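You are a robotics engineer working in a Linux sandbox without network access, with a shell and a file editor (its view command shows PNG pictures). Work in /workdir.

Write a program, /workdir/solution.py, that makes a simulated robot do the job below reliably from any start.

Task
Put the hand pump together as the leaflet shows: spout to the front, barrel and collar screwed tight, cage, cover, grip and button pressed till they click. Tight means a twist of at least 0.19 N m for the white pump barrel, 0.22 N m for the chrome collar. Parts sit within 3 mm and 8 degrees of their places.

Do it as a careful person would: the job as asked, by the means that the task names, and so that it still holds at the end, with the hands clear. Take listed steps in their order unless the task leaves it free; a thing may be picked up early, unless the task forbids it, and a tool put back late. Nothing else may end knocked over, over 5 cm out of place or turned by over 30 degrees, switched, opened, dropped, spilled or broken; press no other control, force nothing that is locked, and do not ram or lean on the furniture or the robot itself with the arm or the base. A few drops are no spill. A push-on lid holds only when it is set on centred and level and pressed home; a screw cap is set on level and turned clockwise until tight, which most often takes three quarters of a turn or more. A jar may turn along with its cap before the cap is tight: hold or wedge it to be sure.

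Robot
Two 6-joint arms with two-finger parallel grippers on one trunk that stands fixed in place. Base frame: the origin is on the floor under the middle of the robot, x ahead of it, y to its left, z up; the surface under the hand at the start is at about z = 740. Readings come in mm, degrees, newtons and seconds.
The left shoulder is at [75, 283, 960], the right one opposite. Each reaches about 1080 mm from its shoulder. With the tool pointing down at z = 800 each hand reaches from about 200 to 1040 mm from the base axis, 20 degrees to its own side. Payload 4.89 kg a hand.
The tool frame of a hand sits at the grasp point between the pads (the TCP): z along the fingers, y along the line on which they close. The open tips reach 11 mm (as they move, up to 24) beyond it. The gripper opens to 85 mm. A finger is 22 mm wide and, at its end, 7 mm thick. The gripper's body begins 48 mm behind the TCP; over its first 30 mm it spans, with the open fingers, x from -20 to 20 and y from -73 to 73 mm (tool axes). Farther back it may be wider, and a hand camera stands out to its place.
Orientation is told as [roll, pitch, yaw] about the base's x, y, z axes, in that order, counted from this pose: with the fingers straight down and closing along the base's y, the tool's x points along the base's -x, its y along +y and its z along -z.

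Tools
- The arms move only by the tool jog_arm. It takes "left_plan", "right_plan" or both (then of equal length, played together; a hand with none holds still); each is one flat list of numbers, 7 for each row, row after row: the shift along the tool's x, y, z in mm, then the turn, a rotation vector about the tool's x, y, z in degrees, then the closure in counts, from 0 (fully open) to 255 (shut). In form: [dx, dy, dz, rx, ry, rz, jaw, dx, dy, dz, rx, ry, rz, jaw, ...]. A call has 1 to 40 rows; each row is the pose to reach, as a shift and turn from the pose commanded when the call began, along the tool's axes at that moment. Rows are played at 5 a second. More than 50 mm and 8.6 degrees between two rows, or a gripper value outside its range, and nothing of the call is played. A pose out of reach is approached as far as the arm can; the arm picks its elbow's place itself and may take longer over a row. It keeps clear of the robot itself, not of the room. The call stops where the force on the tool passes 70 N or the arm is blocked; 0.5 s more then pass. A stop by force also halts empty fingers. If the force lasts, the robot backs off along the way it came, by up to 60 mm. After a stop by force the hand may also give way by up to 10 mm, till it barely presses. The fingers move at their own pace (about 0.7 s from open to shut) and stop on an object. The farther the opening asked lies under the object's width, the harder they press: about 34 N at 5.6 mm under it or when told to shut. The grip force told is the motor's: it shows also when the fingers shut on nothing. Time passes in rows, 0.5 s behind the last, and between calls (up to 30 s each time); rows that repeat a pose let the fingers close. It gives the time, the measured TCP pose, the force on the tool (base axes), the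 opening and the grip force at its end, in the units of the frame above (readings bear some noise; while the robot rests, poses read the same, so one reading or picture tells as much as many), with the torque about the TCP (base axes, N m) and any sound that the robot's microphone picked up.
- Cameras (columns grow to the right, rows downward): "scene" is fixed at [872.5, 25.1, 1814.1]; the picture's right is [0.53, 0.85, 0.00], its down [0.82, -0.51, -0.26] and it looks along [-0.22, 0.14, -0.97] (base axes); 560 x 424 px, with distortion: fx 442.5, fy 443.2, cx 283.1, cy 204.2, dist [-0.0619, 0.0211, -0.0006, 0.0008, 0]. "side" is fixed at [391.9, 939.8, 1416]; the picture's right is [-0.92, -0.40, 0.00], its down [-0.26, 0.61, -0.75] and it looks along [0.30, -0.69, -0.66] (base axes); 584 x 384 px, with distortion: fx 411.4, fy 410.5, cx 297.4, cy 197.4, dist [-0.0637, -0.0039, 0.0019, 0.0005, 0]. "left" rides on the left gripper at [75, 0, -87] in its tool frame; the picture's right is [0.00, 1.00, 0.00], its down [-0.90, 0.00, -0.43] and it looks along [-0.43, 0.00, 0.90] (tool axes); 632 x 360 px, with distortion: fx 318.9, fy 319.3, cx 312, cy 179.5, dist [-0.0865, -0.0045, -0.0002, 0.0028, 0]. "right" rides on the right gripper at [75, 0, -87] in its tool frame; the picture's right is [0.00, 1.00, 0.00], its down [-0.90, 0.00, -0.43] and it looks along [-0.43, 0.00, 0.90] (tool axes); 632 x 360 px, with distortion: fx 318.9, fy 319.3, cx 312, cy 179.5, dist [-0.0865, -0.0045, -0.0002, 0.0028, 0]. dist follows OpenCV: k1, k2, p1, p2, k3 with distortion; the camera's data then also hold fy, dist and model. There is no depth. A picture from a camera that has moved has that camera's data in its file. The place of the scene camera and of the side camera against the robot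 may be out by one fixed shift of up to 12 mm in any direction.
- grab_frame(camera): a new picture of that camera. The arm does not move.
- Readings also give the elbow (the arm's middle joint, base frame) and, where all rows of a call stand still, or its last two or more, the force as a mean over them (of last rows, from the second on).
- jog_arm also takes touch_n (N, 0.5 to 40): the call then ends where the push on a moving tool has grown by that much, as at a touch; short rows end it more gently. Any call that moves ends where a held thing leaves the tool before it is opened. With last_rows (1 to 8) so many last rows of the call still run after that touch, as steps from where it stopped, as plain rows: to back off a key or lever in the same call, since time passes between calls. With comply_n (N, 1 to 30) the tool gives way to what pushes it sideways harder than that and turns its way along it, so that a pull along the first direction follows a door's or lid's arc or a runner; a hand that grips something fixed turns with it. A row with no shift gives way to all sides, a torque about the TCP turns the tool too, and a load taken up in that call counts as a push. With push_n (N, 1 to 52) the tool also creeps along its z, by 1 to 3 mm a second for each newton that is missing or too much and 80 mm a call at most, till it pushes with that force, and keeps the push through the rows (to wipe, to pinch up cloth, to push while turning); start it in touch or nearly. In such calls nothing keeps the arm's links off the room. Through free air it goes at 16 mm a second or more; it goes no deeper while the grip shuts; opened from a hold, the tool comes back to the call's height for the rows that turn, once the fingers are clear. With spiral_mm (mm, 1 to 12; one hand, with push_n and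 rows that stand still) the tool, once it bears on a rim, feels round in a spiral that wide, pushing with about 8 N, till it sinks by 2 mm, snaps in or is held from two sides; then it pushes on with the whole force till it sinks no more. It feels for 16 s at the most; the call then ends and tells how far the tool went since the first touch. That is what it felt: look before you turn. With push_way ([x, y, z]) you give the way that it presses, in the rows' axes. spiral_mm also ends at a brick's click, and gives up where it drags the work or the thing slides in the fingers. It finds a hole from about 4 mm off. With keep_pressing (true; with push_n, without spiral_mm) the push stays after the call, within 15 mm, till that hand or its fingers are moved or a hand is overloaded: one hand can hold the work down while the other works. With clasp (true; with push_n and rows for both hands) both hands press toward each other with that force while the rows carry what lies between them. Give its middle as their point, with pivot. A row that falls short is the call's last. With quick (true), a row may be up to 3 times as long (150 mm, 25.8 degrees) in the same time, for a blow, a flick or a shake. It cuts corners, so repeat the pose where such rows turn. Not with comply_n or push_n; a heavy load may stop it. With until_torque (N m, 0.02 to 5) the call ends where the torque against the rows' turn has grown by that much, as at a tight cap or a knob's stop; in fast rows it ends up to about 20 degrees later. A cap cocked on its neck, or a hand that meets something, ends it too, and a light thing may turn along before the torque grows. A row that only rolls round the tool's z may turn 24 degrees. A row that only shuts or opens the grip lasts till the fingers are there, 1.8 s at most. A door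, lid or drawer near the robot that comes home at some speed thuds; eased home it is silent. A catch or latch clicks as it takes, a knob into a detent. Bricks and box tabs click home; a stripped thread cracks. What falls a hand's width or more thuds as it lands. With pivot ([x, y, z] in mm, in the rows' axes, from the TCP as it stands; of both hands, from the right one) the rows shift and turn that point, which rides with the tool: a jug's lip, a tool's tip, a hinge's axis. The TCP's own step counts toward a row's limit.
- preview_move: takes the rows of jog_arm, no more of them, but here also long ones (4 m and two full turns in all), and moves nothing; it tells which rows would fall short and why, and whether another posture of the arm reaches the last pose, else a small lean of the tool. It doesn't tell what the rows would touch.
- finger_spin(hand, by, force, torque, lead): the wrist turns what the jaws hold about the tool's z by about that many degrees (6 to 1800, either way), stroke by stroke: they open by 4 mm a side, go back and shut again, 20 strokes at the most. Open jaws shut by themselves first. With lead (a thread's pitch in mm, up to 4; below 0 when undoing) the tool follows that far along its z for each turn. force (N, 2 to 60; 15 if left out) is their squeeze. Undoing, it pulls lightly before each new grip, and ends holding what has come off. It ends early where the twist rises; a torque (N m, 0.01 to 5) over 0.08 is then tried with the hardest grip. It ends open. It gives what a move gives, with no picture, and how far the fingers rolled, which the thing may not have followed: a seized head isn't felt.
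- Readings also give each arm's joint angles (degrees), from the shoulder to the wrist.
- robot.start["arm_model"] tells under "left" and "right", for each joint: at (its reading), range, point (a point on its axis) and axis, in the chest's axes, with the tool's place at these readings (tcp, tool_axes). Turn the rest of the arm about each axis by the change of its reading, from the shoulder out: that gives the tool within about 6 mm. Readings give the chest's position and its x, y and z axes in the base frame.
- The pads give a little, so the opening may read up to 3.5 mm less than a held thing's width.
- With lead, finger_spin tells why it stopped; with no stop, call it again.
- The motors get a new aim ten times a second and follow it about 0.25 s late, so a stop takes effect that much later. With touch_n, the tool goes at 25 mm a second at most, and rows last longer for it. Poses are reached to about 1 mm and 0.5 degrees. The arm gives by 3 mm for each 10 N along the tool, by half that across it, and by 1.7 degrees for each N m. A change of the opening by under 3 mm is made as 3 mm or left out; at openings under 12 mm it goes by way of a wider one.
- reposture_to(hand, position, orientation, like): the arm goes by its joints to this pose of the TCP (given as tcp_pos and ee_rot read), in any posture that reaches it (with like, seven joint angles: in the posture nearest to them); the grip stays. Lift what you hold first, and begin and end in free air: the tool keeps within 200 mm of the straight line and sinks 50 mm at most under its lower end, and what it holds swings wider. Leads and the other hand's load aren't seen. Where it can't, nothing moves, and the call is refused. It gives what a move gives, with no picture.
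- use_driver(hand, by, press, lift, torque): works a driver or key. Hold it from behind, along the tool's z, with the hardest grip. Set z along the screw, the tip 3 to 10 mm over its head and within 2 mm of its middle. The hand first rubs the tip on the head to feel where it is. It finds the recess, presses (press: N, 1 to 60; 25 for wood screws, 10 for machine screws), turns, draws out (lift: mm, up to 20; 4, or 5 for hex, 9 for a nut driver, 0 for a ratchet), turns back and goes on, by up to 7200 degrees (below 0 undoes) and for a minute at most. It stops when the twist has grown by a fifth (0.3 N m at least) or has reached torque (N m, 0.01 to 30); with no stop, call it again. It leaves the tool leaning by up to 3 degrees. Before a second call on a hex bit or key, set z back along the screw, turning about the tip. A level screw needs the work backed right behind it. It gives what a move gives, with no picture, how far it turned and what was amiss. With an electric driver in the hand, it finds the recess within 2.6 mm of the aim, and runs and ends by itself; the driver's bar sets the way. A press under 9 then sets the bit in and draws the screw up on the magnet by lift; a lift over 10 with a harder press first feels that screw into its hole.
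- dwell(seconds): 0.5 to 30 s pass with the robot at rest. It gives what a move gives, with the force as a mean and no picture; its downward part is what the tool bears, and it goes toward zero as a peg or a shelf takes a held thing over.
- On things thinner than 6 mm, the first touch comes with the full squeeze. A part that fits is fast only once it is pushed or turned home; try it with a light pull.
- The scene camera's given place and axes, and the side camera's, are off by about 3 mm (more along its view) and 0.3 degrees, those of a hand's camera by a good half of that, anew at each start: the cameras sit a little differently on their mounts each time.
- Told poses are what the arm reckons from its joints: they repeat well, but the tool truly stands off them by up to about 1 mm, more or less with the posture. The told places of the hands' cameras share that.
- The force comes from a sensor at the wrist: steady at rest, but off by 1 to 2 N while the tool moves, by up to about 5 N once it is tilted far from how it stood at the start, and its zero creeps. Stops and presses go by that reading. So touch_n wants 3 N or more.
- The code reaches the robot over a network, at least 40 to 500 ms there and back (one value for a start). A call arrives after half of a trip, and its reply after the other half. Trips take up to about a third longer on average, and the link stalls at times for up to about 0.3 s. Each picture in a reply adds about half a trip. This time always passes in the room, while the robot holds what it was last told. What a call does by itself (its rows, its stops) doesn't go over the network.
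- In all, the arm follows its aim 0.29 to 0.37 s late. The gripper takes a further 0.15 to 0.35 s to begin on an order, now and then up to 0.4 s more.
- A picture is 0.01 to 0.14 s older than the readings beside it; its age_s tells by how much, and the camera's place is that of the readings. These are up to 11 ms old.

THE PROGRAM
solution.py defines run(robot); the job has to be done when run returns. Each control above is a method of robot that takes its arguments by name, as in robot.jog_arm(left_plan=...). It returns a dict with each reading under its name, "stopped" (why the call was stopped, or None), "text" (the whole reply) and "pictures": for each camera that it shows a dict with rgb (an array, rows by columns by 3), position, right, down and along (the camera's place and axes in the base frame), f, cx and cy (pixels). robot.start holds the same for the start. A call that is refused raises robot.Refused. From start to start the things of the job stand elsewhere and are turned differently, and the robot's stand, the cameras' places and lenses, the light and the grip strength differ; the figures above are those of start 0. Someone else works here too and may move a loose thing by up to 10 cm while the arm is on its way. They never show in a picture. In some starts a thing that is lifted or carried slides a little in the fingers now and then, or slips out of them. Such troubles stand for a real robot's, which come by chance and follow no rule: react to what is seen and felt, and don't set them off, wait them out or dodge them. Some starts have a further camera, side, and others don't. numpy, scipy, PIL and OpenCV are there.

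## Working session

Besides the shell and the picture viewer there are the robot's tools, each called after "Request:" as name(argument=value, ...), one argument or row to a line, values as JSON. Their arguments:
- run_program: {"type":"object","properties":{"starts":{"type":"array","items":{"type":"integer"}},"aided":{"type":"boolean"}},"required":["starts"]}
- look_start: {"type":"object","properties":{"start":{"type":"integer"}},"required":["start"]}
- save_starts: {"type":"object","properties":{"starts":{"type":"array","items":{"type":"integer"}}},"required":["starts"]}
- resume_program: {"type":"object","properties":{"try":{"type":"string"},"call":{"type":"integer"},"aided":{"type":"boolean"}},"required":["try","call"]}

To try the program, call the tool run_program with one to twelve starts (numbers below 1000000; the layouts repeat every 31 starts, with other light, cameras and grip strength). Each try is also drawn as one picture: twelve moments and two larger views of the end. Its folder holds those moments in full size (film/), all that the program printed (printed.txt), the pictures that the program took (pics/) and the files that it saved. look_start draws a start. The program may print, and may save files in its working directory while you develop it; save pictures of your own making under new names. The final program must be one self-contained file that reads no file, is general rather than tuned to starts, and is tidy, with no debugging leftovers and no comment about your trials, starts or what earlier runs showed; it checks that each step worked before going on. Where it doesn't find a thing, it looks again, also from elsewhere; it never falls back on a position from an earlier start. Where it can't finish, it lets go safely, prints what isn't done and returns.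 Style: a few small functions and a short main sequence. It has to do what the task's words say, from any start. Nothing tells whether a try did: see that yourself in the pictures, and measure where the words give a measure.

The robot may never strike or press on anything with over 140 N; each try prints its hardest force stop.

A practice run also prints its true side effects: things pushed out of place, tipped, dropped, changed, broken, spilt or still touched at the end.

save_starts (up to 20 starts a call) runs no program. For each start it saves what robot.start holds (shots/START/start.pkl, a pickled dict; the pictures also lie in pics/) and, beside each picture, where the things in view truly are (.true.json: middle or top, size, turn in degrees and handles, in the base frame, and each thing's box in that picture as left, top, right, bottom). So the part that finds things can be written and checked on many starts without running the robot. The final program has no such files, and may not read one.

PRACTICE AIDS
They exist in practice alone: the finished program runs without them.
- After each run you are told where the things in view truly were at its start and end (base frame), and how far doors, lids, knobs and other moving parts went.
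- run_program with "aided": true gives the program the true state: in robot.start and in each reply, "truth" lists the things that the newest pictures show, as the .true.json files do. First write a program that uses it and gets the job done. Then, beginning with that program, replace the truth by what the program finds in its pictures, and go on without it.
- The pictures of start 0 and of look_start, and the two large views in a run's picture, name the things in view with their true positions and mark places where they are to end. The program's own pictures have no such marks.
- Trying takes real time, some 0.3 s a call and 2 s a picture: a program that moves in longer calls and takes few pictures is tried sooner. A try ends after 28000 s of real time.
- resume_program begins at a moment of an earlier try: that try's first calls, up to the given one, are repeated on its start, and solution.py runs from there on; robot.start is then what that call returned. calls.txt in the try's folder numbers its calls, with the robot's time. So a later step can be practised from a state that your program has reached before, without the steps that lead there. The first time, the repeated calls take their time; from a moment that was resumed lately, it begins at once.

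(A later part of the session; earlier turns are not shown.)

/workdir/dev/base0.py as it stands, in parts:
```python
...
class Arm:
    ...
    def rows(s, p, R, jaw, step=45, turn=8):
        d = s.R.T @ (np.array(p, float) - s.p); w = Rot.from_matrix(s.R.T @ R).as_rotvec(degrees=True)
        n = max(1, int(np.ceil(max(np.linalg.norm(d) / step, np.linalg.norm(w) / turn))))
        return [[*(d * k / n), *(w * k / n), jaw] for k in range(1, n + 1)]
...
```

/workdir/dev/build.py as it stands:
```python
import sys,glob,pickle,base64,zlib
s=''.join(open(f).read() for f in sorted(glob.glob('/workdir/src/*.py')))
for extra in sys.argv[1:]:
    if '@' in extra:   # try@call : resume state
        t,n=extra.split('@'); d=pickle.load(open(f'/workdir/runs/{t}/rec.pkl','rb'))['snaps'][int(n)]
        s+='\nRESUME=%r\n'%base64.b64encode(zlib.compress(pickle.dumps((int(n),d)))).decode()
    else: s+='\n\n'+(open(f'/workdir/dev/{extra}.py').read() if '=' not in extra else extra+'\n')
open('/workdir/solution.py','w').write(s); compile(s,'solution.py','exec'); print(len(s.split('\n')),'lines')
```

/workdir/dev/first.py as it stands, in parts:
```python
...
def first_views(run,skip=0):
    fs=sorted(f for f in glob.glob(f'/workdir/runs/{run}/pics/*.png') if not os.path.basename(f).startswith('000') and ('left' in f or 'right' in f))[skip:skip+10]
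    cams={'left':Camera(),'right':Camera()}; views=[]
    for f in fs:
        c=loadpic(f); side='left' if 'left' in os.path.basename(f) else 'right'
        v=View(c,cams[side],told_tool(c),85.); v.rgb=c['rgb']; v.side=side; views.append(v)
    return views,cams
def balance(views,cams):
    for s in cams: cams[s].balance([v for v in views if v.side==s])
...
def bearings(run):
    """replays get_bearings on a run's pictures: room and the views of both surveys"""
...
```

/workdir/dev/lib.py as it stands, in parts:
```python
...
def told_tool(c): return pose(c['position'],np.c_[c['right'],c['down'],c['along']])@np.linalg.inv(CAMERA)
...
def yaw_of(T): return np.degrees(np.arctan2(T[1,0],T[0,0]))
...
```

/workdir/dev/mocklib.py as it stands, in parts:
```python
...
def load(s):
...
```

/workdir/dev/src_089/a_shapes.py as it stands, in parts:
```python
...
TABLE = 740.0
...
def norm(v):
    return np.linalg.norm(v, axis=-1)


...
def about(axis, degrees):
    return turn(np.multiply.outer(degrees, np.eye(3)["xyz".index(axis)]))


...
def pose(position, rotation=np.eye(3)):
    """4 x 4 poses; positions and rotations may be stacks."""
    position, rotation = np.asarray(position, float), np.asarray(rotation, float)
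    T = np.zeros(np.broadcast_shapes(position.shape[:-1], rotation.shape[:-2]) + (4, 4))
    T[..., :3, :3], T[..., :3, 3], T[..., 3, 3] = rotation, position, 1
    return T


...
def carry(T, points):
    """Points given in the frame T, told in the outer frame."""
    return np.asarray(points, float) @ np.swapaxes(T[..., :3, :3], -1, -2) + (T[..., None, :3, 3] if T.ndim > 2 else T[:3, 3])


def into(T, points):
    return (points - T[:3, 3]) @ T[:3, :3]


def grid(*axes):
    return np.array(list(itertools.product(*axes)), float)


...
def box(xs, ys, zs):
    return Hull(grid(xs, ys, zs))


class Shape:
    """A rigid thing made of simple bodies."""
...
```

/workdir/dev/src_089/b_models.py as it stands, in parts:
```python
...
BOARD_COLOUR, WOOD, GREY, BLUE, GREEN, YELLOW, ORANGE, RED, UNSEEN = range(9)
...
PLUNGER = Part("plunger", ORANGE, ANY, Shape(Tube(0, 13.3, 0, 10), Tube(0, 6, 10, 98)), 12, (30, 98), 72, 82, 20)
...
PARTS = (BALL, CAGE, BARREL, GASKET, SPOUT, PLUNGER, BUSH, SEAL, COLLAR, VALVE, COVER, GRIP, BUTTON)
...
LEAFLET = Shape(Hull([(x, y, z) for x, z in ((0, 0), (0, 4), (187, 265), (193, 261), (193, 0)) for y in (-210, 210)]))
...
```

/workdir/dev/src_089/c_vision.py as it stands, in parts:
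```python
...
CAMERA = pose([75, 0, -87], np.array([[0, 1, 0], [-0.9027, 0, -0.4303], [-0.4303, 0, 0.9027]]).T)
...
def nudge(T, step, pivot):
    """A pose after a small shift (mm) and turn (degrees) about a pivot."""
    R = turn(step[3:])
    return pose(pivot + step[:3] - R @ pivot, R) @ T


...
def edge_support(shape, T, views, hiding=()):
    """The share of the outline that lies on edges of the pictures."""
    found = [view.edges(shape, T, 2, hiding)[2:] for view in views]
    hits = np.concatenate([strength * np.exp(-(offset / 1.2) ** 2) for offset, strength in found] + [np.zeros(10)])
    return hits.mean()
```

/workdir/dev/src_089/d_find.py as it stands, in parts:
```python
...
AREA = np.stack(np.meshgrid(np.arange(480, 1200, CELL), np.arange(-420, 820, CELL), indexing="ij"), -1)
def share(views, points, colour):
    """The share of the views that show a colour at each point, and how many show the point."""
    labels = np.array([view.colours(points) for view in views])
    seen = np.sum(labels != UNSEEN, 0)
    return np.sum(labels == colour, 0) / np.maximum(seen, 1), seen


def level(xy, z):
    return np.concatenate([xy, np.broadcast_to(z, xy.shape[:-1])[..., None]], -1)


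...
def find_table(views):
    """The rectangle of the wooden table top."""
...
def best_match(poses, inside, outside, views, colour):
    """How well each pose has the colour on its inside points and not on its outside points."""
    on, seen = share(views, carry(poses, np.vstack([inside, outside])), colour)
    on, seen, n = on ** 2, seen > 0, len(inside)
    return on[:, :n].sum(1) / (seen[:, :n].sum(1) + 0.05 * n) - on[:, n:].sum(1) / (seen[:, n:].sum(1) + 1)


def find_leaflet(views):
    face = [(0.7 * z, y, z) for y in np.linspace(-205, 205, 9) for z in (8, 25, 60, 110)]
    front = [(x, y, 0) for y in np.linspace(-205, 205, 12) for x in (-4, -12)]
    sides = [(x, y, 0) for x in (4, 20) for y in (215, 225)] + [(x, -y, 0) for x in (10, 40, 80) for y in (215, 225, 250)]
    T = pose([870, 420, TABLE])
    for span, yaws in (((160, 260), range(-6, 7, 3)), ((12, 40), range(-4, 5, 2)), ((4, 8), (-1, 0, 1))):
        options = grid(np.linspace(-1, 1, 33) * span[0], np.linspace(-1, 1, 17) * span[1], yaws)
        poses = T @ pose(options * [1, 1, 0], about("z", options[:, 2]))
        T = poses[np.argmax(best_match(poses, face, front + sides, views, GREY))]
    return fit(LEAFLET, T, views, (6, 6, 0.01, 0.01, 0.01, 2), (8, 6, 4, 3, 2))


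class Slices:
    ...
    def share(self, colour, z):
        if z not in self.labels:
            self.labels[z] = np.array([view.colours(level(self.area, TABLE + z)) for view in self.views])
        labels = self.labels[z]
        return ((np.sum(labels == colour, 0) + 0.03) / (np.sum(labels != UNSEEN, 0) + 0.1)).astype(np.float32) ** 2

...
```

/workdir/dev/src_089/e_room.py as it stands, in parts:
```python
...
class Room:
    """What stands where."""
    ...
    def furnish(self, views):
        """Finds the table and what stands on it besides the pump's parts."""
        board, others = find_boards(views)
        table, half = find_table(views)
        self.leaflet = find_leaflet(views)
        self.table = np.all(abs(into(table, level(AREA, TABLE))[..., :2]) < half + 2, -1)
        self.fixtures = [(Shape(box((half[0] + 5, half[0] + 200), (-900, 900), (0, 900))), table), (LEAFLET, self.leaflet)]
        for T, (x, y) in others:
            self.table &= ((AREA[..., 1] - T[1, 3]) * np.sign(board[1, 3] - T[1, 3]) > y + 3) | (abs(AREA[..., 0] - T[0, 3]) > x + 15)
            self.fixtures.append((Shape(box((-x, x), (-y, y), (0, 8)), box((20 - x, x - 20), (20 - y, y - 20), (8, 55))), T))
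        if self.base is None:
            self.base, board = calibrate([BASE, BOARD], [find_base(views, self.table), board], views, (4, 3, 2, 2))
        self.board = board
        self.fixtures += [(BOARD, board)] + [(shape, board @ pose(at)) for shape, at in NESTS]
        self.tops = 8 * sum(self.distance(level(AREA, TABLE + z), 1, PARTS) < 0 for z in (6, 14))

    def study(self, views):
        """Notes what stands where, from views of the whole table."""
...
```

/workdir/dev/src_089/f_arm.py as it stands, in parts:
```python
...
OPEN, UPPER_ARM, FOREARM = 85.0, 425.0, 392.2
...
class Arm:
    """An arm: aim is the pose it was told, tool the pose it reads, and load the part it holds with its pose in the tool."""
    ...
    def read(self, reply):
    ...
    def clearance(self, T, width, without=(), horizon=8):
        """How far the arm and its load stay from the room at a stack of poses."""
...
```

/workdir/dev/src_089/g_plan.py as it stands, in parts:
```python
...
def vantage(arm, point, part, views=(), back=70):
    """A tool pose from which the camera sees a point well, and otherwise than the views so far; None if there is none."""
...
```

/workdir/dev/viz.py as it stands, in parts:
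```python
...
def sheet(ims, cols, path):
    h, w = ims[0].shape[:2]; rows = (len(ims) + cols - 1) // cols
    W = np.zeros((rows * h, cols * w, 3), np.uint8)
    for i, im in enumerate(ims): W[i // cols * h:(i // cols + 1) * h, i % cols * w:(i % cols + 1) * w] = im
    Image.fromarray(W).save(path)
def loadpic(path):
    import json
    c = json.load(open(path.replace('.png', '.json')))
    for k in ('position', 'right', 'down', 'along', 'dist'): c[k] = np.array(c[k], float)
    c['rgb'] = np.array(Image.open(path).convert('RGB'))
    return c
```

View /tmp/s.png

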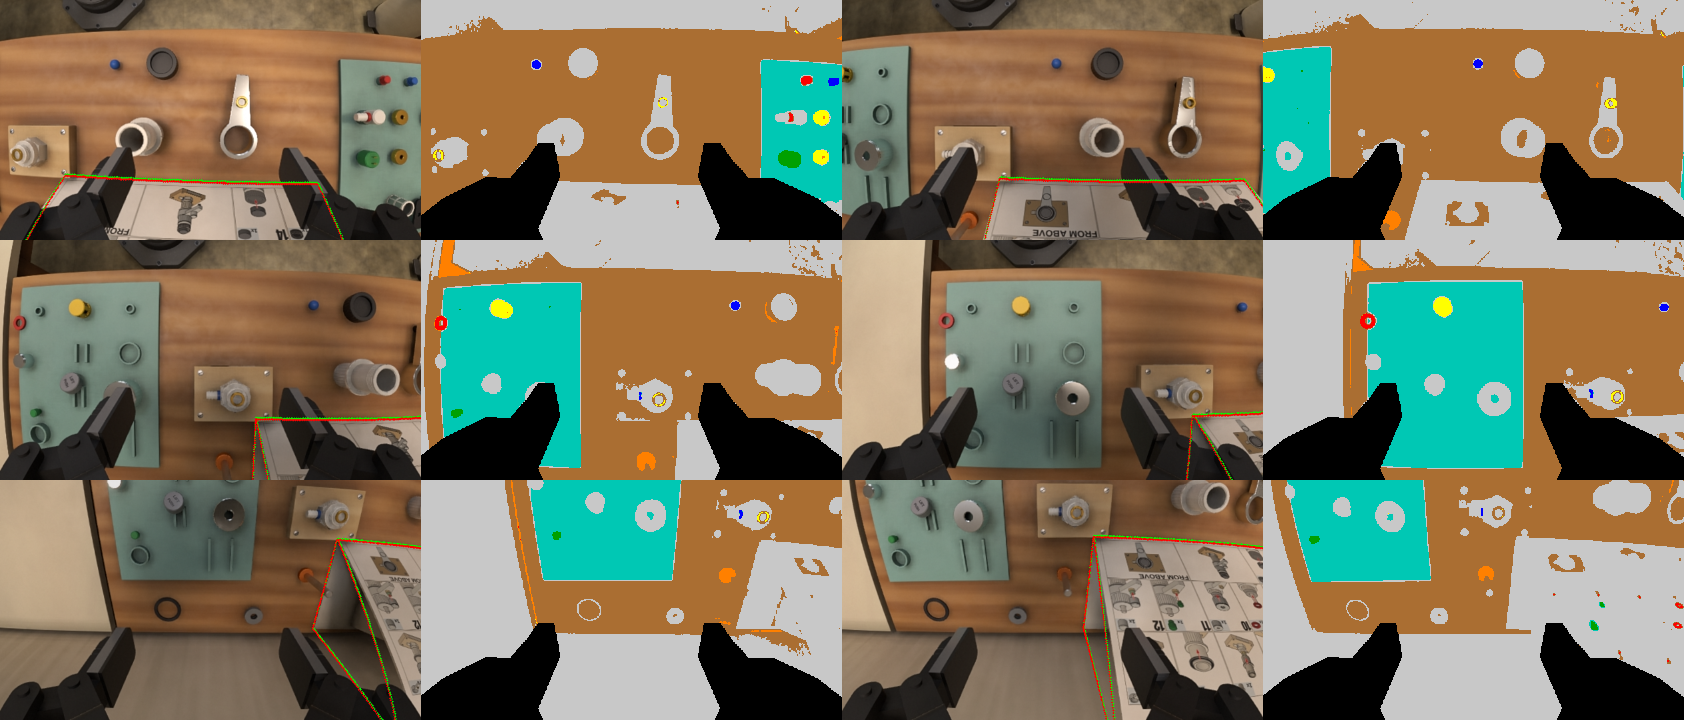

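```bash
cd /workdir && cat > /tmp/j.py <<'EOF'
import sys; sys.path.insert(0,'/workdir/dev')
from first import *
run='089_start2100'
room,s1,s2,first=bearings(run)
room.study(s2)
print(room.leaflet[:3,3],yaw_of(room.leaflet))
for p in PARTS: print(p.name, carry(room.parts[p],p.shape.middle) if p in room.parts else None)
class R: start={'chest position':[0,0,960],'left_ee_rot':[0,0,0],'left_tcp_pos':[744,280,950],'left_grip_width':85,'stopped':None,'left_grasp_force':0,'left_ft_torque':[0,0,0],'text':''}
arm=Arm(R,'left',room)
pt=carry(room.parts[PLUNGER],PLUNGER.shape.middle)
T=vantage(arm,pt,PLUNGER); print(T)
for n in (250,252,256,258):
    c=loadpic(f'/workdir/runs/{run}/pics/{n}_left.png'); T=told_tool(c)
    print(n,arm.clearance(T[None],OPEN,horizon=20))
pickle.dump(room.leaflet,open('/tmp/L.pkl','wb'))
print(sorted(os.path.basename(f)[:5] for f in glob.glob(f'/workdir/runs/{run}/pics/*.png')))
EOF
python3 /tmp/j.py; cat runs/089_start2100/printed.txt; cat dev/mock.py | head -60
```

```text
[791.63 528.71 740.  ] -1.5208232595492277
ball [602.17 409.31 748.21]
cage [611.58  37.78 760.02]
barrel [714.9  467.54 784.96]
gasket [932.46  -1.84 742.  ]
spout [687.39 606.84 757.8 ]
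plunger [853.38 267.36 789.31]
bush [939.13 174.67 748.79]
seal [629.8  -83.91 751.61]
collar [747.15 112.81 764.81]
valve [779.26 -43.69 758.96]
cover [694.68 -64.12 761.22]
grip [603.52 488.09 750.46]
button [729.18  24.59 760.75]
[[ -0.71  -0.71   0.   853.38]
 [ -0.71   0.71   0.   267.36]
 [  0.     0.    -1.   859.31]
 [  0.     0.     0.     1.  ]]
250 [-0.36]
252 [0.41]
256 [-1.28]
258 [11.86]
['000_l', '000_r', '000_s', '000_s', '003_r', '006_r', '008_r', '010_r', '014_l', '016_l', '019_l', '021_l', '023_l', '026_l', '029_l', '031_l', '034_l', '037_l', '039_l', '042_l', '046_r', '049_r', '051_r', '054_r', '056_r', '059_r', '062_r', '064_r', '066_r', '069_r', '073_l', '075_l', '077_l', '080_l', '082_l', '084_l', '087_l', '089_l', '092_l', '094_l', '103_l', '114_l', '116_l', '120_l', '123_l', '131_l', '145_l', '147_l', '151_l', '153_l', '161_l', '187_l', '190_l', '193_l', '195_l', '203_l', '223_l', '226_l', '229_l', '231_l', '239_l', '250_l', '252_l', '256_l', '258_l', '265_l', '276_l', '278_l', '281_l', '283_l', '291_l', '303_l', '305_l', '308_l', '310_l', '319_l', '331_l', '333_l', '336_l', '339_l', '346_l', '358_l', '360_l', '363_l', '389_l', '391_l', '394_l', '396_l', '398_l', '400_l', '402_l', '410_l', '420_l', '422_l', '425_l', '428_l', '435_l', '448_l', '450_l', '453_l', '456_l', '463_l', '479_l', '481_l', '485_l', '487_l', '494_l', '500_l', '502_l', '505_l', '507_l', '515_l']
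The barrel is tight at 0.56 N m.
The collar is tight at 0.55 N m.
The pump is put together.
import resource
exec(open('/workdir/dev/mocklib.py').read())
for s in (range(int(sys.argv[1]),31,2) if len(sys.argv)==2 else map(int,sys.argv[2:])):
    t0=time.time(); room,robot,arms=setup(s)
    out=[]; LOGS.clear(); make_room(arms); out+=["EARLY:"+",".join(LOGS)]*bool(LOGS)
    for p in PARTS:
        LOGS.clear(); T0=room.parts[p]
        try:
            install(arms,p)
            if p.screws: tighten(arms[0],p)
        except Trouble as e:
            LOGS.append(f'!!{e} in {[f.name for f in traceback.extract_tb(e.__traceback__)][2:-2]} {T0[:3,3]} t{tilt(T0):.0f}'); room.parts[p]=room.home(p); room.fitted.append(p)
            for a in arms: a.load=None; a.aim=a.tool=robot.T[a.side]=a.rest.copy(); robot.hold[a.side]=0
        if len(LOGS)>1 or '!!' in LOGS[0]: out.append(p.name+':'+','.join(x for x in LOGS if x!="l0/0"))
    print(s,f'{robot.t:.0f}s cpu{time.time()-t0:.0f} mem{resource.getrusage(0).ru_maxrss>>10}',*out,flush=True)
```

```bash
cd /workdir && cat > /tmp/k.py <<'EOF'
import sys; sys.path.insert(0,'/workdir/dev')
from first import *
run='089_start2100'
room,s1,s2,first=bearings(run)
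rng=np.random.default_rng(0)
cams=list({v.camera for v in s2}); m0=[c.mount for c in cams]
for i in range(24):
    for c,m in zip(cams,m0): c.mount=nudge(m,rng.normal(size=6)*[1,1,1,.15,.15,.15],m[:3,3])
    L=find_leaflet(s2); print(L[:2,3].round(0),round(yaw_of(L),1),round(edge_support(LEAFLET,L,s2),2),end=' | ')
EOF
python3 /tmp/k.py; cat dev/debug.py; cat dev/t_onesurvey.py
```

```text
[792. 531.] -1.6 0.45 | [792. 529.] -1.5 0.55 | [792. 528.] -1.5 0.59 | [790. 530.] -1.7 0.6 | [990. 232.] -0.2 0.39 | [791. 531.] -1.7 0.49 | [792. 533.] -1.5 0.52 | [792. 531.] -1.6 0.55 | [793. 530.] -1.6 0.6 | [790. 527.] -1.5 0.62 | [795. 531.] -1.6 0.56 | [793. 530.] -1.5 0.64 | [792. 532.] -1.6 0.45 | [790. 530.] -1.4 0.58 | [793. 529.] -1.6 0.48 | [793. 532.] -1.5 0.53 | [794. 531.] -1.6 0.57 | [792. 530.] -1.6 0.52 | [791. 529.] -1.5 0.54 | [797. 530.] -1.6 0.44 | [792. 533.] -1.6 0.53 | [794. 532.] -1.6 0.49 | [791. 532.] -1.7 0.44 | [794. 530.] -1.7 0.37 | import pickle, time, traceback, base64, zlib
np.set_printoptions(precision=1, suppress=True, linewidth=200)
_NAMES = {'blue valve ball':'ball','black gasket':'gasket','chrome spout':'spout','green outlet valve':'valve','orange plunger':'plunger','grey guide bush':'bush','red rod seal':'seal','yellow ball cage':'cage','white pump barrel':'barrel','chrome valve cover':'cover','chrome collar':'collar','black ribbed grip':'grip','grey grip button':'button'}
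_S = dict(n=0, t=0.0, truth={}, views=[], snaps={}, last='')
_log = open('log.txt', 'w')
def _say(*a):
    print(f"[{_S['n']} {_S['t']:.0f}s]", *a, file=_log, flush=True)
class _Spy:
    def __init__(s, robot):
        s.robot, s.start, s.Refused = robot, robot.start, robot.Refused
        s.note(robot.start)
    def note(s, r):
        _S['t'] = r.get('t', _S['t'])
        for t in r.get('truth') or []:
            _S['truth'][_NAMES.get(t['name'], t['name'])] = t
    def __getattr__(s, name):
        def call(**kw):
            _S['n'] += 1; _S['last'] = name
            try: r = getattr(s.robot, name)(**kw)
            except s.Refused as e:
                _say('REFUSED', name, e, kw); raise
            s.note(r)
            if name == 'grab_frame':
                _S['pic'] = dict(r['pictures'][kw['camera']]); _S['pic']['rgb'] = cv2.imencode('.png', _S['pic']['rgb'])[1]
            else:
                side = kw.get('hand') or ('left' if 'left_plan' in kw else 'right')
                opts = {k: v for k, v in kw.items() if 'plan' not in k and k != 'hand'}
                extra = [l for l in r['text'].split('\n') if any(w in l for w in ('heard', 'reach', 'spiral', 'sank', 'felt', 'rolled'))]
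                _say('     .', name[:3], side[0], len(kw.get(side + '_plan', [])) // 7, opts or '', np.array(r[side + '_tcp_pos']), np.array(r[side + '_ee_rot']), 'F', np.array(r[side + '_contact_force']), 'w', r[side + '_grip_width'], r[side + '_grasp_force'], 'tz', r[side + '_ft_torque'][2], (r['stopped'] or '')[:110], *extra)
            return r
        return call
def _err(part, T):
    t = _S['truth'].get(part.name)
    c = carry(T, part.shape.middle)
    return f"{part.name} at {c} tilt {tilt(T):.1f}" + (f" err {c - t['centre']} true tilt {t['tilt']}" if t else '')
def _state(arms):
    room = arms[0].room
    return dict(board=room.board, base=room.base, leaflet=room.leaflet, table=room.table, tops=room.tops,
                fixtures=[([b.corners if isinstance(b, Hull) else (b.inner, b.outer, b.low, b.high) for b in sh.bodies], U) for sh, U in room.fixtures],
                parts={p.name: U for p, U in room.parts.items()}, fitted=[p.name for p in room.fitted],
                arms=[dict(mount=a.camera.mount, tint=a.camera.tint, aim=a.aim, opening=a.opening, load=a.load and (a.load[0].name, a.load[1])) for a in arms])
def _restore(arms, d):
    room = arms[0].room; P = {p.name: p for p in PARTS}
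    room.board = d.get('board')
    room.base, room.leaflet, room.table, room.tops = d['base'], d['leaflet'], d['table'], d['tops']
    room.fixtures = [(Shape(*[Tube(*b) if isinstance(b, tuple) else Hull(b) for b in bs]), U) for bs, U in d['fixtures']]
    room.parts = {P[k]: U for k, U in d['parts'].items()}; room.fitted = [P[k] for k in d['fitted']]; room.catches = sum(p.clicks for p in room.fitted)
    for a, e in zip(arms, d['arms']):
        a.camera.mount, a.camera.tint, a.aim, a.opening = e['mount'], e['tint'], e['aim'], e['opening']
        a.load = e['load'] and (P[e['load'][0]], e['load'][1])
def _wrap(name, before=None, after=None):
    if name not in globals(): return
    f = globals()[name]
    def g(*a, **k):
        if before: before(*a, **k)
        try: r = f(*a, **k)
        except (Trouble, Lost) as e:
            if not hasattr(e, 'told'):
                e.told = True; _say('!! TROUBLE', e, [x.name for x in traceback.extract_tb(e.__traceback__) if x.name != 'g'])
            raise
        if after: after(r, *a, **k)
        return r
    globals()[name] = g
def _look(self, _f=Arm.look):
    v = _f(self)
    _S['views'].append(dict(n=_S['n'], pic=_S['pic'], side=self.side, tool=self.tool, width=self.width, mount=self.camera.mount, tint=self.camera.tint, truth=dict(_S['truth']),
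                            parts={p.name: U for p, U in self.room.parts.items()}, load=self.load and (self.load[0].name, self.load[1]), by=[x.name for x in traceback.extract_stack() if x.name != 'g'][-2]))
    return v
Arm.look = _look
def _snap(arms, part):
    _S['snaps'][_S['n']] = _state(arms); _say('==== INSTALL', part.name, 'last', _S['last']); _dump()
def _dump():
    pickle.dump(dict(views=_S['views'], snaps=_S['snaps']), open('rec.pkl', 'wb'))
_wrap('install', _snap)
_wrap('survey', None, lambda r, arms, *a: _say('survey found', len(arms[0].room.parts)))
_wrap('get_bearings', None, lambda r, arms, *a: (_say('bearings', *['\n      ' + _err(p, T) for p, T in arms[0].room.parts.items()]), _S['snaps'].update({_S['n']: _state(arms)})))
_wrap('sight_in', None, lambda r, arm, *a: _say('axis', arm.side, r[:3, 3].round(2).tolist(), 'yaw %.2f' % departure(r, np.eye(4))[5], 'mount', departure(arm.camera.mount, CAMERA).round(2).tolist()))
_wrap('locate', None, lambda r, arms, part, *a: _say('located', _err(part, arms[0].room.parts[part])))
_wrap('examine', None, lambda r, part, *a: _say('  examine %.2f' % r[0], _err(part, r[1])))
_wrap('sight_spout', None, lambda r, arms: _say('spout yaw %.1f' % r, 'seat', carry(arms[0].room.parts[SPOUT], [SPOUT_SEAT, 0, 0]), _S['truth'].get('spout', {}).get('yaw')))
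_wrap('make_room'); _wrap('fetch'); _wrap('move')
def _review(self, views, _f=Room.review):
    old = dict(self.parts); r = _f(self, views)
    if r: _say("REVIEW tall gone", [p.name for p in r])
    for p, T in self.parts.items():
        if T is not old.get(p): _say('REVIEW moved', _err(p, T))
    return r
Room.review = _review
_wrap('pick', lambda arm, part, grasp, *a: _say('pick', arm.side, part.name, 'lean %.0f tool tilt %.0f' % (180 - tilt(grasp), 180 - tilt(arm.room.parts[part] @ grasp)), grasp[:3, 3]))
_wrap('check_hold', lambda arm, *a: _S.update(held=arm.load[1]), lambda r, arm, *a: _say('  hold', _err(arm.load[0], arm.tool @ arm.load[1]), 'changed', departure(arm.load[1], _S['held'])))
_wrap('set_down', lambda arm, place: _say('set_down', arm.side, place[:3, 3], 'tilt %.0f' % tilt(place)))
_wrap('seat', lambda arm, part: _say('seat', part.name), lambda r, arm, part: _say('seated', part.name, arm.load and departure(arm.tool @ arm.load[1], arm.room.home(part))[:3]))
_wrap('tighten', lambda arm, part: _say('tighten', part.name))
_wrap('push_home', None, lambda r, arm, part: _say('PUSHED', part.name, '%.1f' % arm.room.standoff(part), 'clicked', arm.clicked))
_wrap('recover', lambda arm: _say('recover', arm.side))
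RESUME = None
ONLY = None
_run = run
def run(robot):
    robot = _Spy(robot)
    try:
        if RESUME:
            n, d = pickle.loads(zlib.decompress(base64.b64decode(RESUME))); _S['n'] = n
            globals()['get_bearings'] = lambda arms: _restore(arms, d)
            if d['fitted']: globals()['make_room'] = lambda arms: None
            globals()['install'] = (lambda f: lambda arms, part: None if part in arms[0].room.fitted else f(arms, part))(install)
            globals()['tighten'] = (lambda f: lambda arm, part, *a: None if part.name in d['fitted'] else f(arm, part, *a))(tighten)
        if ONLY:
            def stop(arms, part, f=install):
                if PARTS.index(part) > [p.name for p in PARTS].index(ONLY): raise SystemExit
                f(arms, part)
            globals()['install'] = stop
        _run(robot)
    except SystemExit:
        pass
    except BaseException:
        _say(traceback.format_exc()); raise
    finally:
        _say('END cpu', round(time.process_time())); _dump()
_first = []
def study(self, views, _f=Room.study):
    if len(_first) == 1:
        views = _first[0]
    _first.append(views)
    _f(self, views)
Room.study = study
```

```bash
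cd /workdir && cat > /tmp/l.py <<'EOF'
import sys; sys.path.insert(0,'/workdir/dev')
from first import *
cv2.setNumThreads(1)
H=pickle.load(open('/tmp/hues.pkl','rb')); runs=sorted({k[0] for k in H})+[f'089_start{s}' for s in range(2100,2107)]
face = [(0.7 * z, y, z) for y in np.linspace(-205, 205, 9) for z in (8, 25, 60, 110)]
front = [(x, y, 0) for y in np.linspace(-205, 205, 12) for x in (-4, -12)]
sides = [(x, y, 0) for x in (4, 20) for y in (215, 225)] + [(x, -y, 0) for x in (10, 40, 80) for y in (215, 225, 250)]
out={}
for run in runs[int(sys.argv[1])::2]:
    views,cams=first_views(run); balance(views,cams)
    table,half=find_table(views); L=find_leaflet(views)
    options = grid(np.linspace(-1, 1, 33) * 160, np.linspace(-1, 1, 17) * 260, range(-6,7,3))
    poses = pose([870, 420, TABLE]) @ pose(options * [1, 1, 0], about("z", options[:, 2]))
    sc=best_match(poses, face, front + sides, views, GREY)
    on=into(table,poses[:,:3,3])[:,0]<half[0]-170
    b=poses[on][sc[on].argmax()]; far=on&((abs(poses[:,0,3]-b[0,3])>20)|(abs(poses[:,1,3]-b[1,3])>50))
    out[run]=dict(L=L,table=table,half=half,best=sc[on].max(),wall=sc[~on].max(),far=sc[far].max(),b=b,gap=half[0]-into(table,L[:3,3])[0],sup=edge_support(LEAFLET,L,views))
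pickle.dump(out,open(f'/tmp/leaf{sys.argv[1]}.pkl','wb'))
EOF
export OMP_NUM_THREADS=1 OPENBLAS_NUM_THREADS=1; (python3 /tmp/l.py 0 & python3 /tmp/l.py 1; wait); cat > /tmp/m.py <<'EOF'
import sys; sys.path.insert(0,'/workdir/dev')
from first import *
o={**pickle.load(open('/tmp/leaf0.pkl','rb')),**pickle.load(open('/tmp/leaf1.pkl','rb'))}
show=lambda r: print(r,o[r]['L'][:2,3].round(0),round(yaw_of(o[r]['L']),1),'best %.2f wall %.2f far %.2f gap %.0f sup %.2f'%tuple(o[r][k] for k in ('best','wall','far','gap','sup')),o[r]['half'],o[r]['table'][:2,3])
print(len(o)); 
for r in sorted(o,key=lambda r:o[r]['best']-o[r]['wall'])[:10]: show(r)
print()
for r in sorted(o,key=lambda r:o[r]['best']-o[r]['far'])[:6]: show(r)
print()
for r in sorted(o,key=lambda r:o[r]['sup'])[:6]: show(r)
print(np.percentile([v['gap'] for v in o.values()],[0,5,50,95,100]),np.percentile([v['half'][0] for v in o.values()],[0,5,50,95,100]),np.percentile([yaw_of(v['table']) for v in o.values()],[0,5,50,95,100]),np.percentile([v['L'][1,3] for v in o.values()],[0,5,50,95,100]),np.percentile([yaw_of(v['L']) for v in o.values()],[0,5,50,95,100]))
EOF
python3 /tmp/m.py
```

```text
150
055_start23 [794. 529.] -1.3 best 0.67 wall 0.65 far 0.63 gap 200 sup 0.51 [224. 469.] [770. 349.]
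043_start1015 [793. 531.] -1.4 best 0.74 wall 0.67 far 0.63 gap 200 sup 0.56 [224.34 474.11] [769.43 344.43]
070_start2054 [793. 490.] -1.1 best 0.73 wall 0.65 far 0.61 gap 199 sup 0.47 [225. 498.] [767. 320.]
054_start54 [793. 526.] -1.5 best 0.72 wall 0.62 far 0.62 gap 199 sup 0.47 [224. 472.] [768. 346.]
089_start2100 [789. 529.] -1.5 best 0.79 wall 0.69 far 0.65 gap 201 sup 0.62 [224.8  470.38] [765.36 347.71]
084_start2069 [792. 532.] -1.6 best 0.76 wall 0.65 far 0.63 gap 200 sup 0.42 [225.29 470.14] [766.6 348.6]
052_start2023 [795. 491.] -1.1 best 0.73 wall 0.58 far 0.61 gap 198 sup 0.61 [223.45 499.34] [770.45 319.11]
056_start2038 [792. 527.] -1.5 best 0.80 wall 0.65 far 0.64 gap 198 sup 0.63 [223. 470.] [767. 348.]
086_start20 [789. 518.] 1.7 best 0.81 wall 0.65 far 0.66 gap 203 sup 0.60 [225. 470.] [767. 348.]
087_start2085 [794. 492.] -1.3 best 0.75 wall 0.59 far 0.65 gap 200 sup 0.65 [226. 497.] [768. 321.]

082_start12 [843. 326.] -0.0 best 0.71 wall 0.33 far 0.71 gap 202 sup 0.49 [224.93 542.73] [819.55 275.21]
084_start2075 [841. 369.] 0.0 best 0.68 wall 0.33 far 0.68 gap 201 sup 0.59 [224. 544.] [818. 274.]
043_start120 [840. 373.] 0.2 best 0.71 wall 0.32 far 0.71 gap 205 sup 0.53 [226.37 545.07] [819.05 273.48]
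043_start112 [842. 472.] -0.2 best 0.73 wall 0.50 far 0.73 gap 200 sup 0.37 [224.69 497.1 ] [817.04 321.65]
039_start1021 [841. 370.] 0.0 best 0.69 wall 0.33 far 0.68 gap 199 sup 0.55 [226. 545.] [814. 273.]
085_start2078 [851. 409.] 0.2 best 0.73 wall 0.36 far 0.72 gap 191 sup 0.56 [225.13 522.51] [817.82 296.06]

082_start2 [842. 339.] -0.7 best 0.75 wall 0.36 far 0.64 gap 203 sup 0.35 [225.98 572.42] [819.26 246.1 ]
039_start1003 [836. 368.] 1.1 best 0.76 wall 0.33 far 0.63 gap 212 sup 0.36 [228. 549.] [820. 269.]
043_start112 [842. 472.] -0.2 best 0.73 wall 0.50 far 0.73 gap 200 sup 0.37 [224.69 497.1 ] [817.04 321.65]
070_start2058 [842. 320.] 0.2 best 0.73 wall 0.36 far 0.70 gap 201 sup 0.40 [225.43 545.29] [818.2  274.04]
083_start18 [845. 289.] 1.9 best 0.80 wall 0.31 far 0.67 gap 199 sup 0.41 [227. 572.] [817. 246.]
084_start2069 [792. 532.] -1.6 best 0.76 wall 0.65 far 0.63 gap 200 sup 0.42 [225.29 470.14] [766.6 348.6]
[187.82 191.52 200.64 211.54 216.24] [222.   223.62 225.   226.17 234.  ] [-0.25 -0.12  0.    0.19  0.4 ] [283.88 314.15 419.67 528.99 544.53] [-1.59 -1.18  0.13  3.04  3.61]
```

```bash
cd /workdir && python3 - <<'EOF'
p='src/d_find.py'; s=open(p).read()
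for old,new in [('''def find_leaflet(views):
''','''def find_leaflet(views, wall):
    """The pose of the leaflet. It is looked for only where it has room before the wall, which has the same colour."""
'''),('''    T = pose([870, 420, TABLE])
    for span, yaws in (((160, 260), range(-6, 7, 3)), ((12, 40), range(-4, 5, 2)), ((4, 8), (-1, 0, 1))):
        options = grid(np.linspace(-1, 1, 33) * span[0], np.linspace(-1, 1, 17) * span[1], yaws)
''','''    T = pose([wall - 250, 420, TABLE])
    for span, yaws in (((80, 260), range(-6, 7, 3)), ((12, 60), range(-4, 5, 2)), ((4, 8), (-1, 0, 1))):
        options = grid(np.linspace(-1, 1, 25) * span[0], np.linspace(-1, 1, 33) * span[1], yaws)
''')]:
    assert old in s; s=s.replace(old,new)
open(p,'w').write(s)
p='src/e_room.py'; s=open(p).read()
old='find_leaflet(views)'; assert old in s
open(p,'w').write(s.replace(old,'find_leaflet(views, table[0, 3] + half[0])'))
EOF
cat > /tmp/n.py <<'EOF'
import sys; sys.path.insert(0,'/workdir/dev')
from first import *
cv2.setNumThreads(1)
o={**pickle.load(open('/tmp/leaf0.pkl','rb')),**pickle.load(open('/tmp/leaf1.pkl','rb'))}
rng=np.random.default_rng(int(sys.argv[1])); out={}
for run in sorted(o)[int(sys.argv[1])::2]:
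    views,cams=first_views(run); balance(views,cams); res=[]
    for i in range(3):
        for c in cams.values(): c.mount=nudge(CAMERA,rng.normal(size=6)*[1.3,1.3,1.3,.15,.15,.15]*(i>0),CAMERA[:3,3])
        room=Room()
        try: room.furnish(views); res.append(dict(leaf=room.leaflet,base=room.base,board=room.board,table=room.table.sum(),n=len(room.fixtures),wall=room.fixtures[0][1]))
        except Trouble as e: res.append(str(e))
    out[run]=res; pickle.dump(out,open(f'/tmp/furn{sys.argv[1]}.pkl','wb'))
EOF
export OMP_NUM_THREADS=1 OPENBLAS_NUM_THREADS=1; time (python3 /tmp/n.py 0 & python3 /tmp/n.py 1; wait)
```

```text
Traceback (most recent call last):
  File "/tmp/n.py", line 11, in <module>
    try: room.furnish(views); res.append(dict(leaf=room.leaflet,base=room.base,board=room.board,table=room.table.sum(),n=len(room.fixtures),wall=room.fixtures[0][1]))
         ~~~~~~~~~~~~^^^^^^^
  File "<string>", line 862, in furnish
  File "<string>", line 184, in box
  File "<string>", line 159, in __init__
  File "scipy/spatial/_qhull.pyx", line 2492, in scipy.spatial._qhull.ConvexHull.__init__
  File "scipy/spatial/_qhull.pyx", line 356, in scipy.spatial._qhull._Qhull.__init__
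scipy.spatial._qhull.QhullError: QH6154 Qhull precision error: Initial simplex is flat (facet 1 is coplanar with the interior point)

While executing:  | qhull i Qt
Options selected for Qhull 2020.2.r 2020/08/31:
  run-id 1113007050  incidence  Qtriangulate  _pre-merge  _zero-centrum
  _max-width 1.7e+02  Error-roundoff 1.1e-13  _one-merge 7.8e-13
  _near-inside 3.9e-12  Visible-distance 2.2e-13  U-max-coplanar 2.2e-13
  Width-outside 4.5e-13  _wide-facet 1.3e-12  _maxoutside 8.9e-13

precision problems (corrected unless 'Q0' or an error)
      2 degenerate hyperplanes recomputed with gaussian elimination
      2 nearly singular or axis-parallel hyperplanes
      2 zero divisors during back substitute
      3 zero divisors during gaussian elimination

The input to qhull appears to be less than 3 dimensional, or a
computation has overflowed.

Qhull could not construct a clearly convex simplex from points:
- p2(v4):   -83     0     8
- p1(v3):   -83     0    55
- p4(v2):    83     0     8
- p0(v1):   -83     0     8

The center point is coplanar with a facet, or a vertex is coplanar
with a neighboring facet.  The maximum round off error for
computing distances is 1.1e-13.  The center point, facets and distances
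to the center point are as follows:

center point    -41.5        0    19.75

facet p1 p4 p0 distance=    0
facet p2 p4 p0 distance=    0
facet p2 p1 p0 distance=  -42
facet p2 p1 p4 distance=    0

These points either have a maximum or minimum x-coordinate, or
they maximize the determinant for k coordinates.  Trial points
are first selected from points that maximize a coordinate.

The min and max coordinates for each dimension are:
  0:       -83        83  difference=  166
  1:         0         0  difference=    0
  2:         8        55  difference=   47

If the input should be full dimensional, you have several options that
may determine an initial simplex:
  - use 'QJ'  to joggle the input and make it full dimensional
  - use 'QbB' to scale the points to the unit cube
  - use 'QR0' to randomly rotate the input for different maximum points
  - use 'Qs'  to search all points for the initial simplex
  - use 'En'  to specify a maximum roundoff error less than 1.1e-13.
  - trace execution with 'T3' to see the determinant for each point.

If the input is lower dimensional:
  - use 'QJ' to joggle the input and make it full dimensional
  - use 'Qbk:0Bk:0' to delete coordinate k from the input.  You should
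    pick the coordinate with the least range.  The hull will have the
    correct topology.
  - determine the flat containing the points, rotate the points
    into a coordinate plane, and delete the other coordinates.
  - add one or more points to make the input full dimensional.


real	8m22.547s
user	9m26.792s
sys	0m9.630s
```

```bash
cd /workdir && python3 - <<'EOF'
p='src/e_room.py'; s=open(p).read()
old='''            self.fixtures.append((Shape(box((-x, x), (-y, y), (0, 8)), box((20 - x, x - 20), (20 - y, y - 20), (8, 55))), T))
'''
new='''            u, v = max(x - 20, 5), max(y - 20, 5)
            self.fixtures.append((Shape(box((-x, x), (-y, y), (0, 8)), box((-u, u), (-v, v), (8, 55))), T))
'''
assert old in s; open(p,'w').write(s.replace(old,new))
EOF
grep -n "Hull(\|box(" src/[c-z]*.py; python3 - <<'EOF'
import pickle
for k in (0,1): print(len(pickle.load(open(f'/tmp/furn{k}.pkl','rb'))))
EOF
cat > /tmp/n.py <<'EOF'
import sys; sys.path.insert(0,'/workdir/dev')
from first import *
cv2.setNumThreads(1)
o={**pickle.load(open('/tmp/leaf0.pkl','rb')),**pickle.load(open('/tmp/leaf1.pkl','rb'))}
done={**pickle.load(open('/tmp/furn0.pkl','rb')),**pickle.load(open('/tmp/furn1.pkl','rb'))}
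rng=np.random.default_rng(int(sys.argv[1])+5); out={}
for run in sorted(set(o)-set(done))[int(sys.argv[1])::2]:
    views,cams=first_views(run); balance(views,cams); res=[]
    for i in range(3):
        for c in cams.values(): c.mount=nudge(CAMERA,rng.normal(size=6)*[1.3,1.3,1.3,.15,.15,.15]*(i>0),CAMERA[:3,3])
        room=Room()
        try: room.furnish(views); res.append(dict(leaf=room.leaflet,base=room.base,board=room.board,table=room.table.sum(),n=len(room.fixtures),wall=room.fixtures[0][1]))
        except Trouble as e: res.append(str(e))
    out[run]=res; pickle.dump(out,open(f'/tmp/furn{int(sys.argv[1])+2}.pkl','wb'))
EOF
export OMP_NUM_THREADS=1 OPENBLAS_NUM_THREADS=1; time (python3 /tmp/n.py 0 & python3 /tmp/n.py 1; wait)
cat > /tmp/o.py <<'EOF'
import sys; sys.path.insert(0,'/workdir/dev')
from first import *
o={**pickle.load(open('/tmp/leaf0.pkl','rb')),**pickle.load(open('/tmp/leaf1.pkl','rb'))}
d={}
for k in range(4): d.update(pickle.load(open(f'/tmp/furn{k}.pkl','rb')))
print(len(d)); rows=[]
for run,res in d.items():
    if any(isinstance(r,str) for r in res): print(run,[r for r in res if isinstance(r,str)]); continue
    e=lambda key,ref: max(norm(r[key][:2,3]-ref[:2,3]) for r in res)
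    b=res[0]['base'][:2,3]; nominal=pose([744+50*round((b[0]-744)/50),30+50*round((b[1]-30)/50),0])
    rows.append((run,e('leaf',o[run]['L']),e('base',nominal),e('board',res[0]['board']),e('wall',res[0]['wall']),np.ptp([r['table'] for r in res])/res[0]['table'],np.ptp([r['n'] for r in res])))
for k,name in enumerate(('leaf','base','board','wall','table','n'),1):
    print(name,[(r[0],round(float(r[k]),2)) for r in sorted(rows,key=lambda r:-r[k])[:4]])
EOF
python3 /tmp/o.py
```

```text
src/c_vision.py:84:                cv2.fillConvexPoly(mask, cv2.convexHull(self.project(points).round().clip(-2e3, 2e3).astype(np.int32)), 1)
src/e_room.py:21:        self.fixtures = [(Shape(box((half[0] + 5, half[0] + 200), (-900, 900), (0, 900))), table), (LEAFLET, self.leaflet)]
src/e_room.py:25:            self.fixtures.append((Shape(box((-x, x), (-y, y), (0, 8)), box((-u, u), (-v, v), (8, 55))), T))
12
75
150
leaf [('070_start2058', 56.08), ('082_start12', 53.71), ('083_start18', 6.95), ('088_start2093', 6.72)]
base [('087_start2081', 5.58), ('069_start2051', 5.31), ('069_start2050', 4.99), ('071_start2065', 4.35)]
board [('039_start1021', 5.1), ('039_start1003', 4.53), ('049_start2018', 4.45), ('058_start2044', 4.41)]
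wall [('038_start125', 6.0), ('070_start2057', 5.0), ('070_start2060', 4.66), ('033_start21', 4.48)]
table [('049_start2021', 0.04), ('070_start2056', 0.04), ('049_start2018', 0.04), ('054_start59', 0.03)]
n [('043_start1018', 1.0), ('054_start59', 1.0), ('084_start2072', 1.0), ('028_start0', 0.0)]
real	3m42.802s
user	7m6.550s
sys	0m7.813s
```

```bash
cd /workdir && cat > /tmp/p.py <<'EOF'
import sys; sys.path.insert(0,'/workdir/dev')
from first import *
d={}
for k in range(4): d.update(pickle.load(open(f'/tmp/furn{k}.pkl','rb')))
face = [(0.7 * z, y, z) for y in np.linspace(-205, 205, 9) for z in (8, 25, 60, 110)]
front = [(x, y, 0) for y in np.linspace(-205, 205, 12) for x in (-4, -12)]
sides = [(x, y, 0) for x in (4, 20) for y in (215, 225)] + [(x, -y, 0) for x in (10, 40, 80) for y in (215, 225, 250)]
ims=[]
for run in ('070_start2058','082_start12'):
    print([r['leaf'][:2,3] for r in d[run]])
    views,cams=first_views(run); balance(views,cams)
    ys=np.arange(250,400,5.); poses=pose(np.c_[ys*0+842,ys,ys*0+TABLE]); print(np.c_[ys,best_match(poses,face,front+sides,views,GREY)].T)
    for z,xs in ((0,None),):
        P=level(AREA,TABLE+((AREA[...,0]-842).clip(0)/0.7)); s,seen=share(views,P,GREY); im=np.dstack([s*255]*3).astype(np.uint8); im[seen==0]=(60,0,0); ims.append(im)
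    ims.append(cv2.resize(views[5].rgb,im.shape[1::-1]))
sheet(ims,2,'/tmp/s.png')
EOF
python3 /tmp/p.py
```

```text
[array([841.91, 375.07]), array([843.34, 374.18]), array([840.52, 375.6 ])]
[[250.   255.   260.   265.   270.   275.   280.   285.   290.   295.   300.   305.   310.   315.   320.   325.   330.   335.   340.   345.   350.   355.   360.
  365.   370.   375.   380.   385.   390.   395.  ]
 [  0.5    0.49   0.5    0.59   0.59   0.59   0.57   0.58   0.6    0.61   0.6    0.62   0.6    0.67   0.69   0.67   0.67   0.68   0.69   0.65   0.68   0.64   0.7
    0.75   0.83   0.82   0.71   0.72   0.64   0.64]]
[array([842.65, 375.43]), array([842.14, 379.36]), array([841.47, 372.44])]
[[250.   255.   260.   265.   270.   275.   280.   285.   290.   295.   300.   305.   310.   315.   320.   325.   330.   335.   340.   345.   350.   355.   360.
  365.   370.   375.   380.   385.   390.   395.  ]
 [  0.49   0.48   0.5    0.6    0.58   0.6    0.59   0.61   0.61   0.61   0.61   0.59   0.59   0.68   0.69   0.7    0.7    0.68   0.7    0.68   0.68   0.64   0.69
    0.74   0.85   0.85   0.78   0.71   0.68   0.65]]
```

View /tmp/s.png

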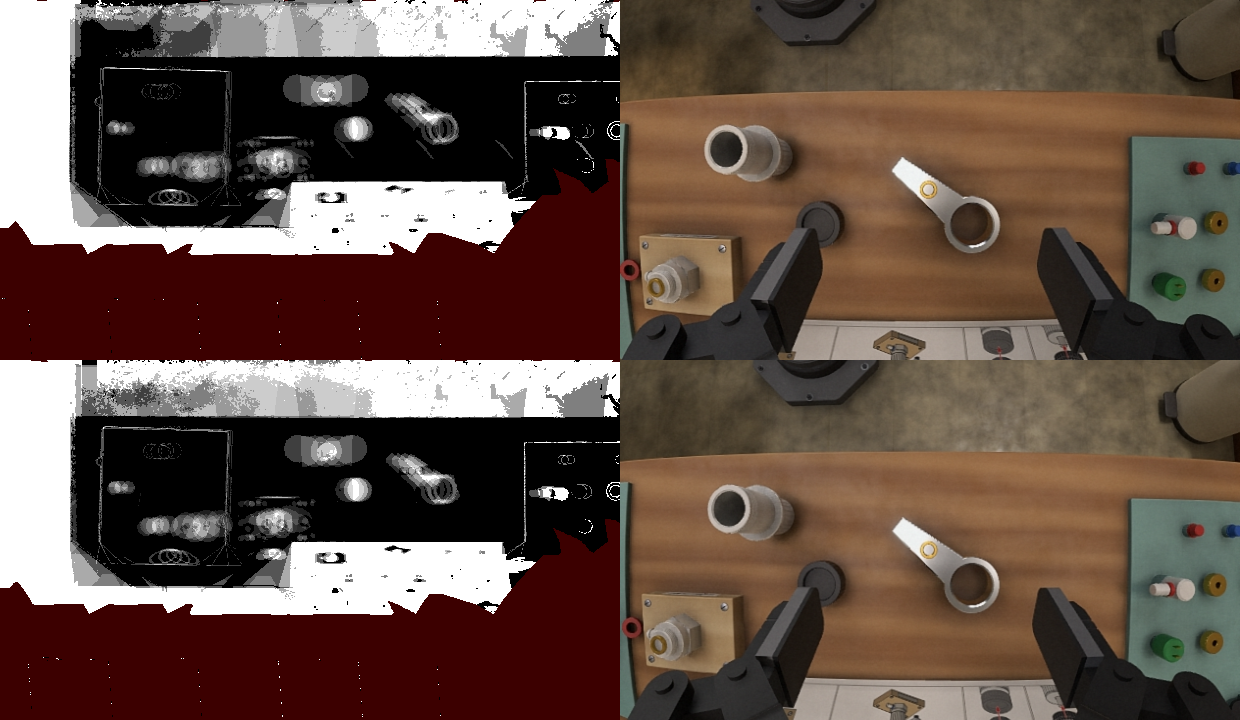

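```bash
cd /workdir && sed -i 's/L=find_leaflet(views)/L=find_leaflet(views,1000)/' dev/first.py; python3 dev/build.py && cp solution.py dev/final_090.py && rm -rf dev/src_090 && cp -r src dev/src_090 && diff dev/final_089.py solution.py; awk 'length>135' solution.py | wc -l; ls runs | grep -c "start21\(07\|09\|1[0-9]\|20\|31\)$"; df -h /workdir | tail -1
```

```text
1838 lines
600c600,601
< def find_leaflet(views):
---
> def find_leaflet(views, wall):
>     """The pose of the leaflet. It is looked for only where it has room before the wall, which has the same colour."""
604,606c605,607
<     T = pose([870, 420, TABLE])
<     for span, yaws in (((160, 260), range(-6, 7, 3)), ((12, 40), range(-4, 5, 2)), ((4, 8), (-1, 0, 1))):
<         options = grid(np.linspace(-1, 1, 33) * span[0], np.linspace(-1, 1, 17) * span[1], yaws)
---
>     T = pose([wall - 250, 420, TABLE])
>     for span, yaws in (((80, 260), range(-6, 7, 3)), ((12, 60), range(-4, 5, 2)), ((4, 8), (-1, 0, 1))):
>         options = grid(np.linspace(-1, 1, 25) * span[0], np.linspace(-1, 1, 33) * span[1], yaws)
856c857
<         self.leaflet = find_leaflet(views)
---
>         self.leaflet = find_leaflet(views, table[0, 3] + half[0])
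861c862,863
<             self.fixtures.append((Shape(box((-x, x), (-y, y), (0, 8)), box((20 - x, x - 20), (20 - y, y - 20), (8, 55))), T))
---
>             u, v = max(x - 20, 5), max(y - 20, 5)
>             self.fixtures.append((Shape(box((-x, x), (-y, y), (0, 8)), box((-u, u), (-v, v), (8, 55))), T))
0
0
/dev/vda        252G   18G   64G  22% /
```

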